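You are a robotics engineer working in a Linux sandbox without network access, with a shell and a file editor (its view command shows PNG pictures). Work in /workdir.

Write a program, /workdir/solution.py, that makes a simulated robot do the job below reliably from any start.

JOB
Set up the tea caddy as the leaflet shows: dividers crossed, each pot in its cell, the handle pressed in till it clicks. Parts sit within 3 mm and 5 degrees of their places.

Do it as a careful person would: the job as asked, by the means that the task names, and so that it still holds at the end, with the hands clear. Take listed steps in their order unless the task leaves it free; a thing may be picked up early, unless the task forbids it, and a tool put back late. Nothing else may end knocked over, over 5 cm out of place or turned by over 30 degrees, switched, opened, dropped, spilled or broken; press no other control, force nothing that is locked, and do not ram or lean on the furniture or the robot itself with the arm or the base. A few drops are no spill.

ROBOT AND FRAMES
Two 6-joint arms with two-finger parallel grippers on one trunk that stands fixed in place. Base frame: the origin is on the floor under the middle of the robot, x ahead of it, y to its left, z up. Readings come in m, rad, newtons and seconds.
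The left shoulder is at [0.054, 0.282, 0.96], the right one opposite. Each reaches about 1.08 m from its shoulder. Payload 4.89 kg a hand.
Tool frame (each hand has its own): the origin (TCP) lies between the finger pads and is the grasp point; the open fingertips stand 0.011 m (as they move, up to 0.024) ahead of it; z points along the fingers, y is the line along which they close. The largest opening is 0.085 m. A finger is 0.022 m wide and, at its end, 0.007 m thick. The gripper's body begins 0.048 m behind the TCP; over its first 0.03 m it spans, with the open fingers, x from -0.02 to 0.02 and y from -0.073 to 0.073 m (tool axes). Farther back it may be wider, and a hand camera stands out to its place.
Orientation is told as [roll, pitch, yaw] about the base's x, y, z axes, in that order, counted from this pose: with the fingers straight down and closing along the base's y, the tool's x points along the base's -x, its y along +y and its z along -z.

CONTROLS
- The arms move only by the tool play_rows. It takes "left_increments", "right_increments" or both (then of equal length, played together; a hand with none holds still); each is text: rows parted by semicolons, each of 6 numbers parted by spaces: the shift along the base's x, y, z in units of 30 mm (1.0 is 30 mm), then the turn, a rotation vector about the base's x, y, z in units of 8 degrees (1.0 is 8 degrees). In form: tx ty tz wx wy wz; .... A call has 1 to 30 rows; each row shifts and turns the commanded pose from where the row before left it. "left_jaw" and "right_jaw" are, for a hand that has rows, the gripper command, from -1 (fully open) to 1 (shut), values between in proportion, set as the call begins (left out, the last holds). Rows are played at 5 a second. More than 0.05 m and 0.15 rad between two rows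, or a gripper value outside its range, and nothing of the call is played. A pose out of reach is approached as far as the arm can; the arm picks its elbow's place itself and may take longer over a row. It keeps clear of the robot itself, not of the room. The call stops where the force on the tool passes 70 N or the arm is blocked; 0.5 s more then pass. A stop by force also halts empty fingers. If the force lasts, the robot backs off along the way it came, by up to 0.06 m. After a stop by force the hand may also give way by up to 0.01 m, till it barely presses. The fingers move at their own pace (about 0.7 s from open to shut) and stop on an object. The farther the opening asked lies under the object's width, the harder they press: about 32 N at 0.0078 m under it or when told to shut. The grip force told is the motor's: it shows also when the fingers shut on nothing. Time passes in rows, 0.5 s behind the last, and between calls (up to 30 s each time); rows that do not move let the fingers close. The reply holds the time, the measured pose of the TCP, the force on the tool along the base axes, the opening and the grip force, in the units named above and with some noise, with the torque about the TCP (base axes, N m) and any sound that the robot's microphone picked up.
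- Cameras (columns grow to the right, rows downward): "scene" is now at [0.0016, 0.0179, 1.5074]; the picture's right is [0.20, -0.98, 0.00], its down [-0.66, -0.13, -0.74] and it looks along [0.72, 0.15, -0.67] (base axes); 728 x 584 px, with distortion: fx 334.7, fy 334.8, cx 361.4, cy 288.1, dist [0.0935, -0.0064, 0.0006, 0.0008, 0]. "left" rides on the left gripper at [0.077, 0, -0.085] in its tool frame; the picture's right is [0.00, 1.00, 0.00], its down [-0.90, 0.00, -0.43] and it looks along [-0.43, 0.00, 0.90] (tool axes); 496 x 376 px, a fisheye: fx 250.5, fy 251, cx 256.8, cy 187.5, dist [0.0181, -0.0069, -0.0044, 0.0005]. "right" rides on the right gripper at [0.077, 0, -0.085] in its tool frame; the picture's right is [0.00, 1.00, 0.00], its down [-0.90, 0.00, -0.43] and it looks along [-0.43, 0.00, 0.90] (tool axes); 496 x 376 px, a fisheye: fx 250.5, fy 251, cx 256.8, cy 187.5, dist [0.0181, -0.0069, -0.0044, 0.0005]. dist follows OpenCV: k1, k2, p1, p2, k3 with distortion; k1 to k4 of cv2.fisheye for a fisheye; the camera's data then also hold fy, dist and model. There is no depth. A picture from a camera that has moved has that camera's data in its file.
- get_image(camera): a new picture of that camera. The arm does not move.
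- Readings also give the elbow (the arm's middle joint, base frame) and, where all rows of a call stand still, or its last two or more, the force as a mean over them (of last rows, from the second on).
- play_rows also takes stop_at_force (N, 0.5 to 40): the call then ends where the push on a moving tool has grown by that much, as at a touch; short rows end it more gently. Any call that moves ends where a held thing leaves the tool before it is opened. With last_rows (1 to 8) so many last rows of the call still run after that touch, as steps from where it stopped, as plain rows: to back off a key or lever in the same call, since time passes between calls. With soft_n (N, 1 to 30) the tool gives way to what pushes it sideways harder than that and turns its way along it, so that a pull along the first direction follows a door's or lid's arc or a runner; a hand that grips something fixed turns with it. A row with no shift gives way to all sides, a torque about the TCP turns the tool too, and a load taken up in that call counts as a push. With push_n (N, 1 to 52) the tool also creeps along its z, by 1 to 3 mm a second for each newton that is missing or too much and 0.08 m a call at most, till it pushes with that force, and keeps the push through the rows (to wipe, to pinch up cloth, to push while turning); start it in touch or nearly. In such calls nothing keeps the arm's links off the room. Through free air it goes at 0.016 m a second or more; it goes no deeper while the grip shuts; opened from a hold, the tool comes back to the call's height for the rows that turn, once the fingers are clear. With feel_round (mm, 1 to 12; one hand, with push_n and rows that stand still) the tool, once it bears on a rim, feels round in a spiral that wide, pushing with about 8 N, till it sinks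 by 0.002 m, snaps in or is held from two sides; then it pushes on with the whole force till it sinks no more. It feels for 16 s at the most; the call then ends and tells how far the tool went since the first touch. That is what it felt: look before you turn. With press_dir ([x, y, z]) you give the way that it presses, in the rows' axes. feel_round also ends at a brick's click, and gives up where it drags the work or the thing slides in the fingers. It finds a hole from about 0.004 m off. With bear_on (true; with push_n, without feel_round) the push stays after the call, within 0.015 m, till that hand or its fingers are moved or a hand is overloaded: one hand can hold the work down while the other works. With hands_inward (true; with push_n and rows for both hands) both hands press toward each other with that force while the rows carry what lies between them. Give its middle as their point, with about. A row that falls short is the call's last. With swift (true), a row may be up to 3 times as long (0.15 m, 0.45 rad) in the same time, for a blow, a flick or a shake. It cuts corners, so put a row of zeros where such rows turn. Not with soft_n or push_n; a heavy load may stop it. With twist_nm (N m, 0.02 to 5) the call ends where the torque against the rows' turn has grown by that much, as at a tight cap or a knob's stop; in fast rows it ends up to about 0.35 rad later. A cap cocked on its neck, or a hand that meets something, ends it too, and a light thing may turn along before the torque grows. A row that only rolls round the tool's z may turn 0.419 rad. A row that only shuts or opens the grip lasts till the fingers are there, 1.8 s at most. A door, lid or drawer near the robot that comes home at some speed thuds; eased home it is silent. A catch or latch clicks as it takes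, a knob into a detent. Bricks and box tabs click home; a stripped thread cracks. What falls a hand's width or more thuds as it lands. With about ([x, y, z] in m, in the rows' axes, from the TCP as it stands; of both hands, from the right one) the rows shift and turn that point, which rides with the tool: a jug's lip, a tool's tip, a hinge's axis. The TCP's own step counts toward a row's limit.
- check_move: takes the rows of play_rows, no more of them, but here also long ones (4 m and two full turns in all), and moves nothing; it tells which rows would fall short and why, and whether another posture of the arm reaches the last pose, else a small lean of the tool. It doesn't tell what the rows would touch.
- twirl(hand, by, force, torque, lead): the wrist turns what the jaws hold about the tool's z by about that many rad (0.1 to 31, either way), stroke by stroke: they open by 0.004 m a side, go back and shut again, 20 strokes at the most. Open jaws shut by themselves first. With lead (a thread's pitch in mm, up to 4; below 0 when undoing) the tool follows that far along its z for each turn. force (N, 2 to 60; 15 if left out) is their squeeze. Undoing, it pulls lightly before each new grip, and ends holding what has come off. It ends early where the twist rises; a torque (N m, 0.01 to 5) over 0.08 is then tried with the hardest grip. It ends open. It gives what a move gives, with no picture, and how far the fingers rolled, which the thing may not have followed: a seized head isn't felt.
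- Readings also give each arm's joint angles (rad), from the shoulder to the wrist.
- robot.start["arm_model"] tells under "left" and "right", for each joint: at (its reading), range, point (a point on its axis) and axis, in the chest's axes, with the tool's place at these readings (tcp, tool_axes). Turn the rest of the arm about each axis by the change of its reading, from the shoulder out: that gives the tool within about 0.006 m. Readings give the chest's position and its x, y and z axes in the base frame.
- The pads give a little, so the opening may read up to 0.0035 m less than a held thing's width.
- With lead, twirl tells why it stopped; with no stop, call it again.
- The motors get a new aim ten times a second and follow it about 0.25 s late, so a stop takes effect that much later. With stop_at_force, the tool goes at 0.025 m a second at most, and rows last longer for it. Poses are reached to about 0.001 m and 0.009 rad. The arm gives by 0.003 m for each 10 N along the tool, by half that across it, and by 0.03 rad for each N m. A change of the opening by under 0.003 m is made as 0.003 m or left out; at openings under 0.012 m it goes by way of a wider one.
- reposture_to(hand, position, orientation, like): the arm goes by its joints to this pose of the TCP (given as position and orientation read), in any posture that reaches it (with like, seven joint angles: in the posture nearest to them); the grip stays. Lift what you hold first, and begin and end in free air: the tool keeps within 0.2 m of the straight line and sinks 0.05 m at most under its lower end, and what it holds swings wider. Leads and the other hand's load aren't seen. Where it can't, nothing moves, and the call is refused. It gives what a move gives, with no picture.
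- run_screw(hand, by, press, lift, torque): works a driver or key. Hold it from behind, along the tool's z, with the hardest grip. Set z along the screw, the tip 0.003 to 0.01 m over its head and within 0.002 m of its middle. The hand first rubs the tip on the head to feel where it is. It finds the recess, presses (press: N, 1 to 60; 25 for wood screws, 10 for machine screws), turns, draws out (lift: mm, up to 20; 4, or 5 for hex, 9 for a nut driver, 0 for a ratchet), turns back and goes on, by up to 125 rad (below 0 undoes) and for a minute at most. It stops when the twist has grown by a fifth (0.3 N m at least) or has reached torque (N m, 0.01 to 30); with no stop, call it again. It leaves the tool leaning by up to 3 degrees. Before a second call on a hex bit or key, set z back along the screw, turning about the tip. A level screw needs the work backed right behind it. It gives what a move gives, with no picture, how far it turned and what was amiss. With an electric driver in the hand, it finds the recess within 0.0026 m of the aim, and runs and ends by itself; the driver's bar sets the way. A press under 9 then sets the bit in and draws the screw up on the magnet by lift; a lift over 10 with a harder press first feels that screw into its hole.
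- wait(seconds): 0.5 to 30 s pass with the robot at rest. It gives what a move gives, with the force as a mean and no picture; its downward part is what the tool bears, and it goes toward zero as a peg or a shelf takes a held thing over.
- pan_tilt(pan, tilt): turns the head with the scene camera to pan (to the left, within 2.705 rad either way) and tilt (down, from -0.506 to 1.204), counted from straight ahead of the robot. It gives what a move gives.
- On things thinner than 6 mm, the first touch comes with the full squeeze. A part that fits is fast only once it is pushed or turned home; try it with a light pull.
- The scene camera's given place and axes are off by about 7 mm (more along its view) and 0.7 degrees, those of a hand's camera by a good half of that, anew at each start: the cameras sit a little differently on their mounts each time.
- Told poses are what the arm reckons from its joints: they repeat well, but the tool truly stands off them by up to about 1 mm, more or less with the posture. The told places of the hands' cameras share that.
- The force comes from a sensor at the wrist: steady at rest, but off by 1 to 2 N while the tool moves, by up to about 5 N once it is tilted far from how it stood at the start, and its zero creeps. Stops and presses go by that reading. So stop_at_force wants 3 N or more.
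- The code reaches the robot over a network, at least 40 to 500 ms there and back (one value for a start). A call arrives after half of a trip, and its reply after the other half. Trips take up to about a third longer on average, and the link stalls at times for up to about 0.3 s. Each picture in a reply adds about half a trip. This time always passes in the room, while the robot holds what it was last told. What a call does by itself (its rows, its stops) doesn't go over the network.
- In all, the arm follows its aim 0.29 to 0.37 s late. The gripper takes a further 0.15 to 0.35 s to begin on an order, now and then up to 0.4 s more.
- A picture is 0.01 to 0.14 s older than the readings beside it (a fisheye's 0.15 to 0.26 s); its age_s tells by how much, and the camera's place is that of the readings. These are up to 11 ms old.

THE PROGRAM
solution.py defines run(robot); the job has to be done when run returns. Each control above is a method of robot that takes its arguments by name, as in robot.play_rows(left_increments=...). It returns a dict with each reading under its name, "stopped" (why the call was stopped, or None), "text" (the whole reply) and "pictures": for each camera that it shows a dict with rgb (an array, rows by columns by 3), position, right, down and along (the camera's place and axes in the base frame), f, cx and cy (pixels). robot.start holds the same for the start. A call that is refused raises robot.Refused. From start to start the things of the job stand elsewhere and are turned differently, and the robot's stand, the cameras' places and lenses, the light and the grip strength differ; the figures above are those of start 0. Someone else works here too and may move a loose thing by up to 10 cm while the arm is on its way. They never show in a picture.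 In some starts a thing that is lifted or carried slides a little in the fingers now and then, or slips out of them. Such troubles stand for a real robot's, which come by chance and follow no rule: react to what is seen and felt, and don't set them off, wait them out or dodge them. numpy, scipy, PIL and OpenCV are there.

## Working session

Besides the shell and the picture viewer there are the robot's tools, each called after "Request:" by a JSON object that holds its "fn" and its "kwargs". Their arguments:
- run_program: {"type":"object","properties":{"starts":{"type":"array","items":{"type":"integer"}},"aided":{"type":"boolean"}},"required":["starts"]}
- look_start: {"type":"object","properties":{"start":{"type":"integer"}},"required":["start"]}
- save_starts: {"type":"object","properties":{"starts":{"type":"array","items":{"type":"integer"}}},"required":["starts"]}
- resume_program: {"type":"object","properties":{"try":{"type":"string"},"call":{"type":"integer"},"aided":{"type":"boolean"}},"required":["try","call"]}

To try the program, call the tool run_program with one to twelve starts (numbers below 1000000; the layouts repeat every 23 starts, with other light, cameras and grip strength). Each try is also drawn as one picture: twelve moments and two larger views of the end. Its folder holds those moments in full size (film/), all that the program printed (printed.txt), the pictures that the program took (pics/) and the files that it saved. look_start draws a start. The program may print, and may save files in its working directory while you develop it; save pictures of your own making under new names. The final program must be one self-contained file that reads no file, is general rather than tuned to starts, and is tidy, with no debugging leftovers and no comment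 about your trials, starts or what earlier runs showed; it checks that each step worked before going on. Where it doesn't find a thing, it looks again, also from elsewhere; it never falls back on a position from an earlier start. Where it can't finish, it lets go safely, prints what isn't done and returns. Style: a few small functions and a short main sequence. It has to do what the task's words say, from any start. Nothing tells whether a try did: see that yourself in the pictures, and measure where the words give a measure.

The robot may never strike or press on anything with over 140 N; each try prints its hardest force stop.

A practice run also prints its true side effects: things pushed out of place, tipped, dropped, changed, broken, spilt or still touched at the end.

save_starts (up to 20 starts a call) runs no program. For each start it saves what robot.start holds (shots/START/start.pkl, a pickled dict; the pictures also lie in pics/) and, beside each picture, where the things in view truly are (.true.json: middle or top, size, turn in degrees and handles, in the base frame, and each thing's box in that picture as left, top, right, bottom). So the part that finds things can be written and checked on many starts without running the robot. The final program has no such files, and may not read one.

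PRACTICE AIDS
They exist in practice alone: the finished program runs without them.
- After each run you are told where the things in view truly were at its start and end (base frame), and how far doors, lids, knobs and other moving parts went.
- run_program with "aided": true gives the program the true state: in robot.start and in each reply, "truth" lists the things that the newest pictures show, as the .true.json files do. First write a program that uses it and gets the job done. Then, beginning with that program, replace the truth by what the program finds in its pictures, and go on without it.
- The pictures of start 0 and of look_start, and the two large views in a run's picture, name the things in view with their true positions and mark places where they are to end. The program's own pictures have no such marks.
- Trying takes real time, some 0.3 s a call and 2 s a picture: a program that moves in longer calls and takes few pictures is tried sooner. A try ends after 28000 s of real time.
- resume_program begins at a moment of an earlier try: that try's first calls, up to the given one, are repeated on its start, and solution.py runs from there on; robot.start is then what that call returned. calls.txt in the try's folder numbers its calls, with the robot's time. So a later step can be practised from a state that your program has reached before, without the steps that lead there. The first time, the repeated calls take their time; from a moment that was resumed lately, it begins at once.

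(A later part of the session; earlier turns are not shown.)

View /workdir/view/ends_036.png

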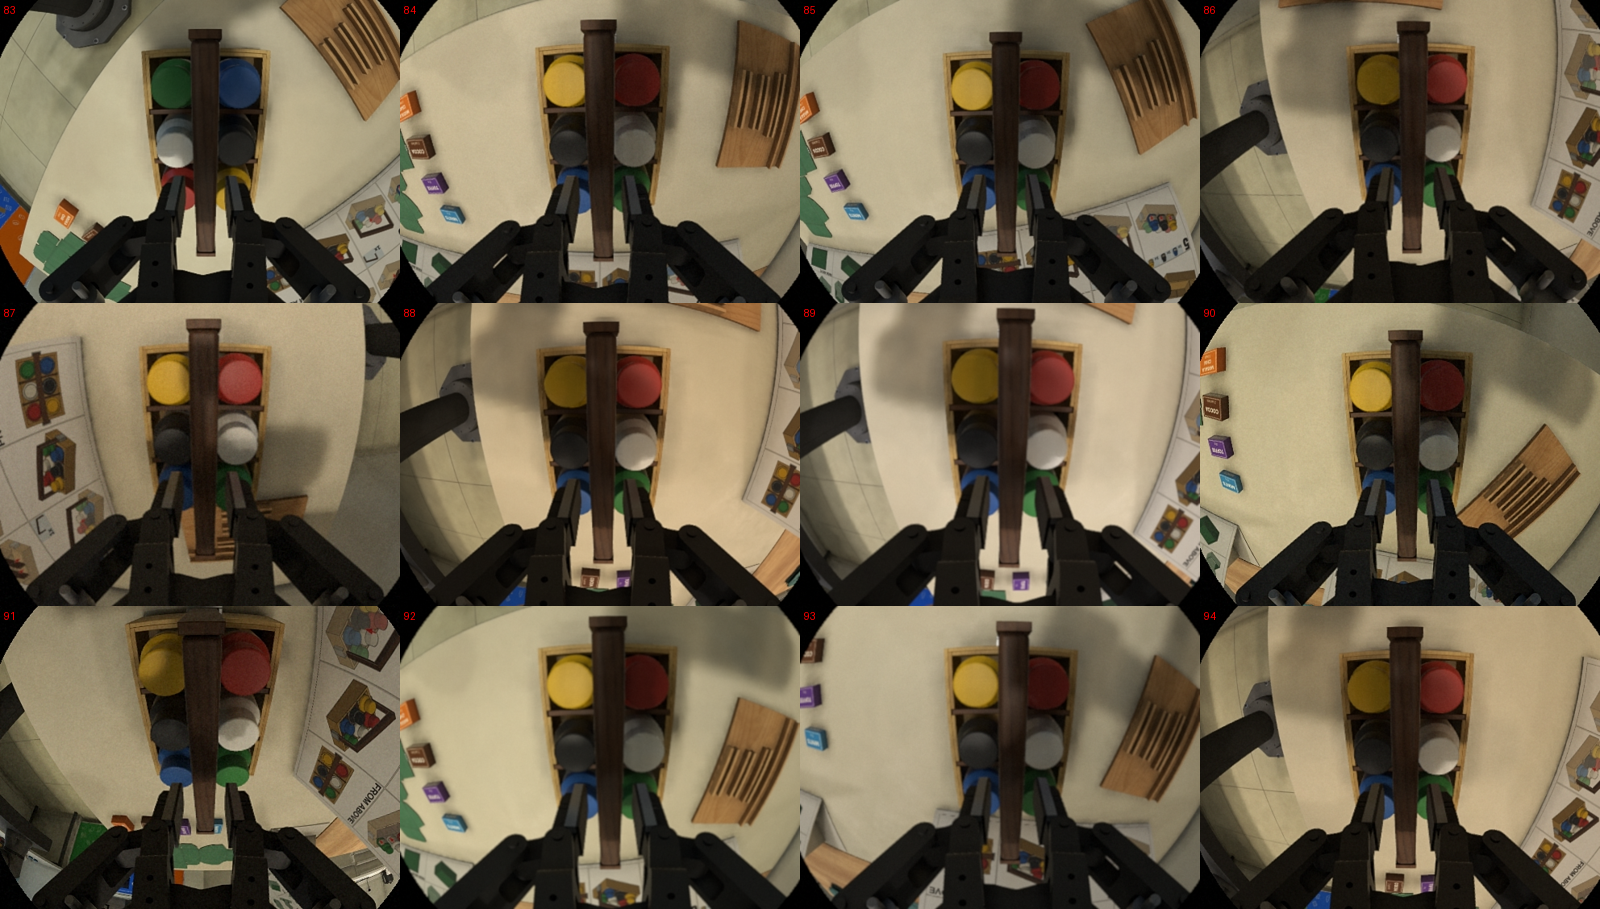

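View /workdir/runs/036_start85/film.png

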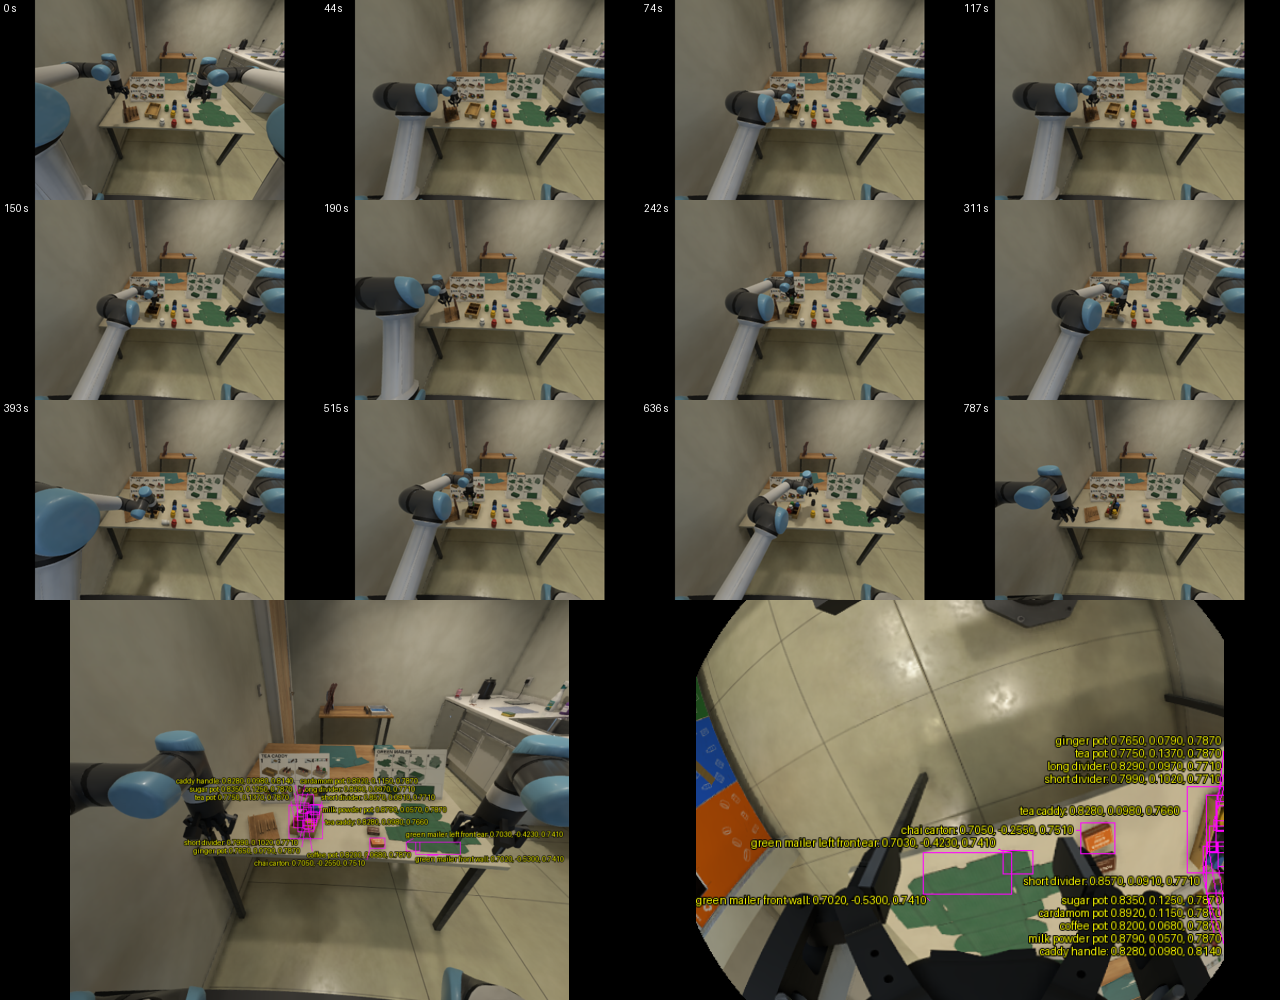

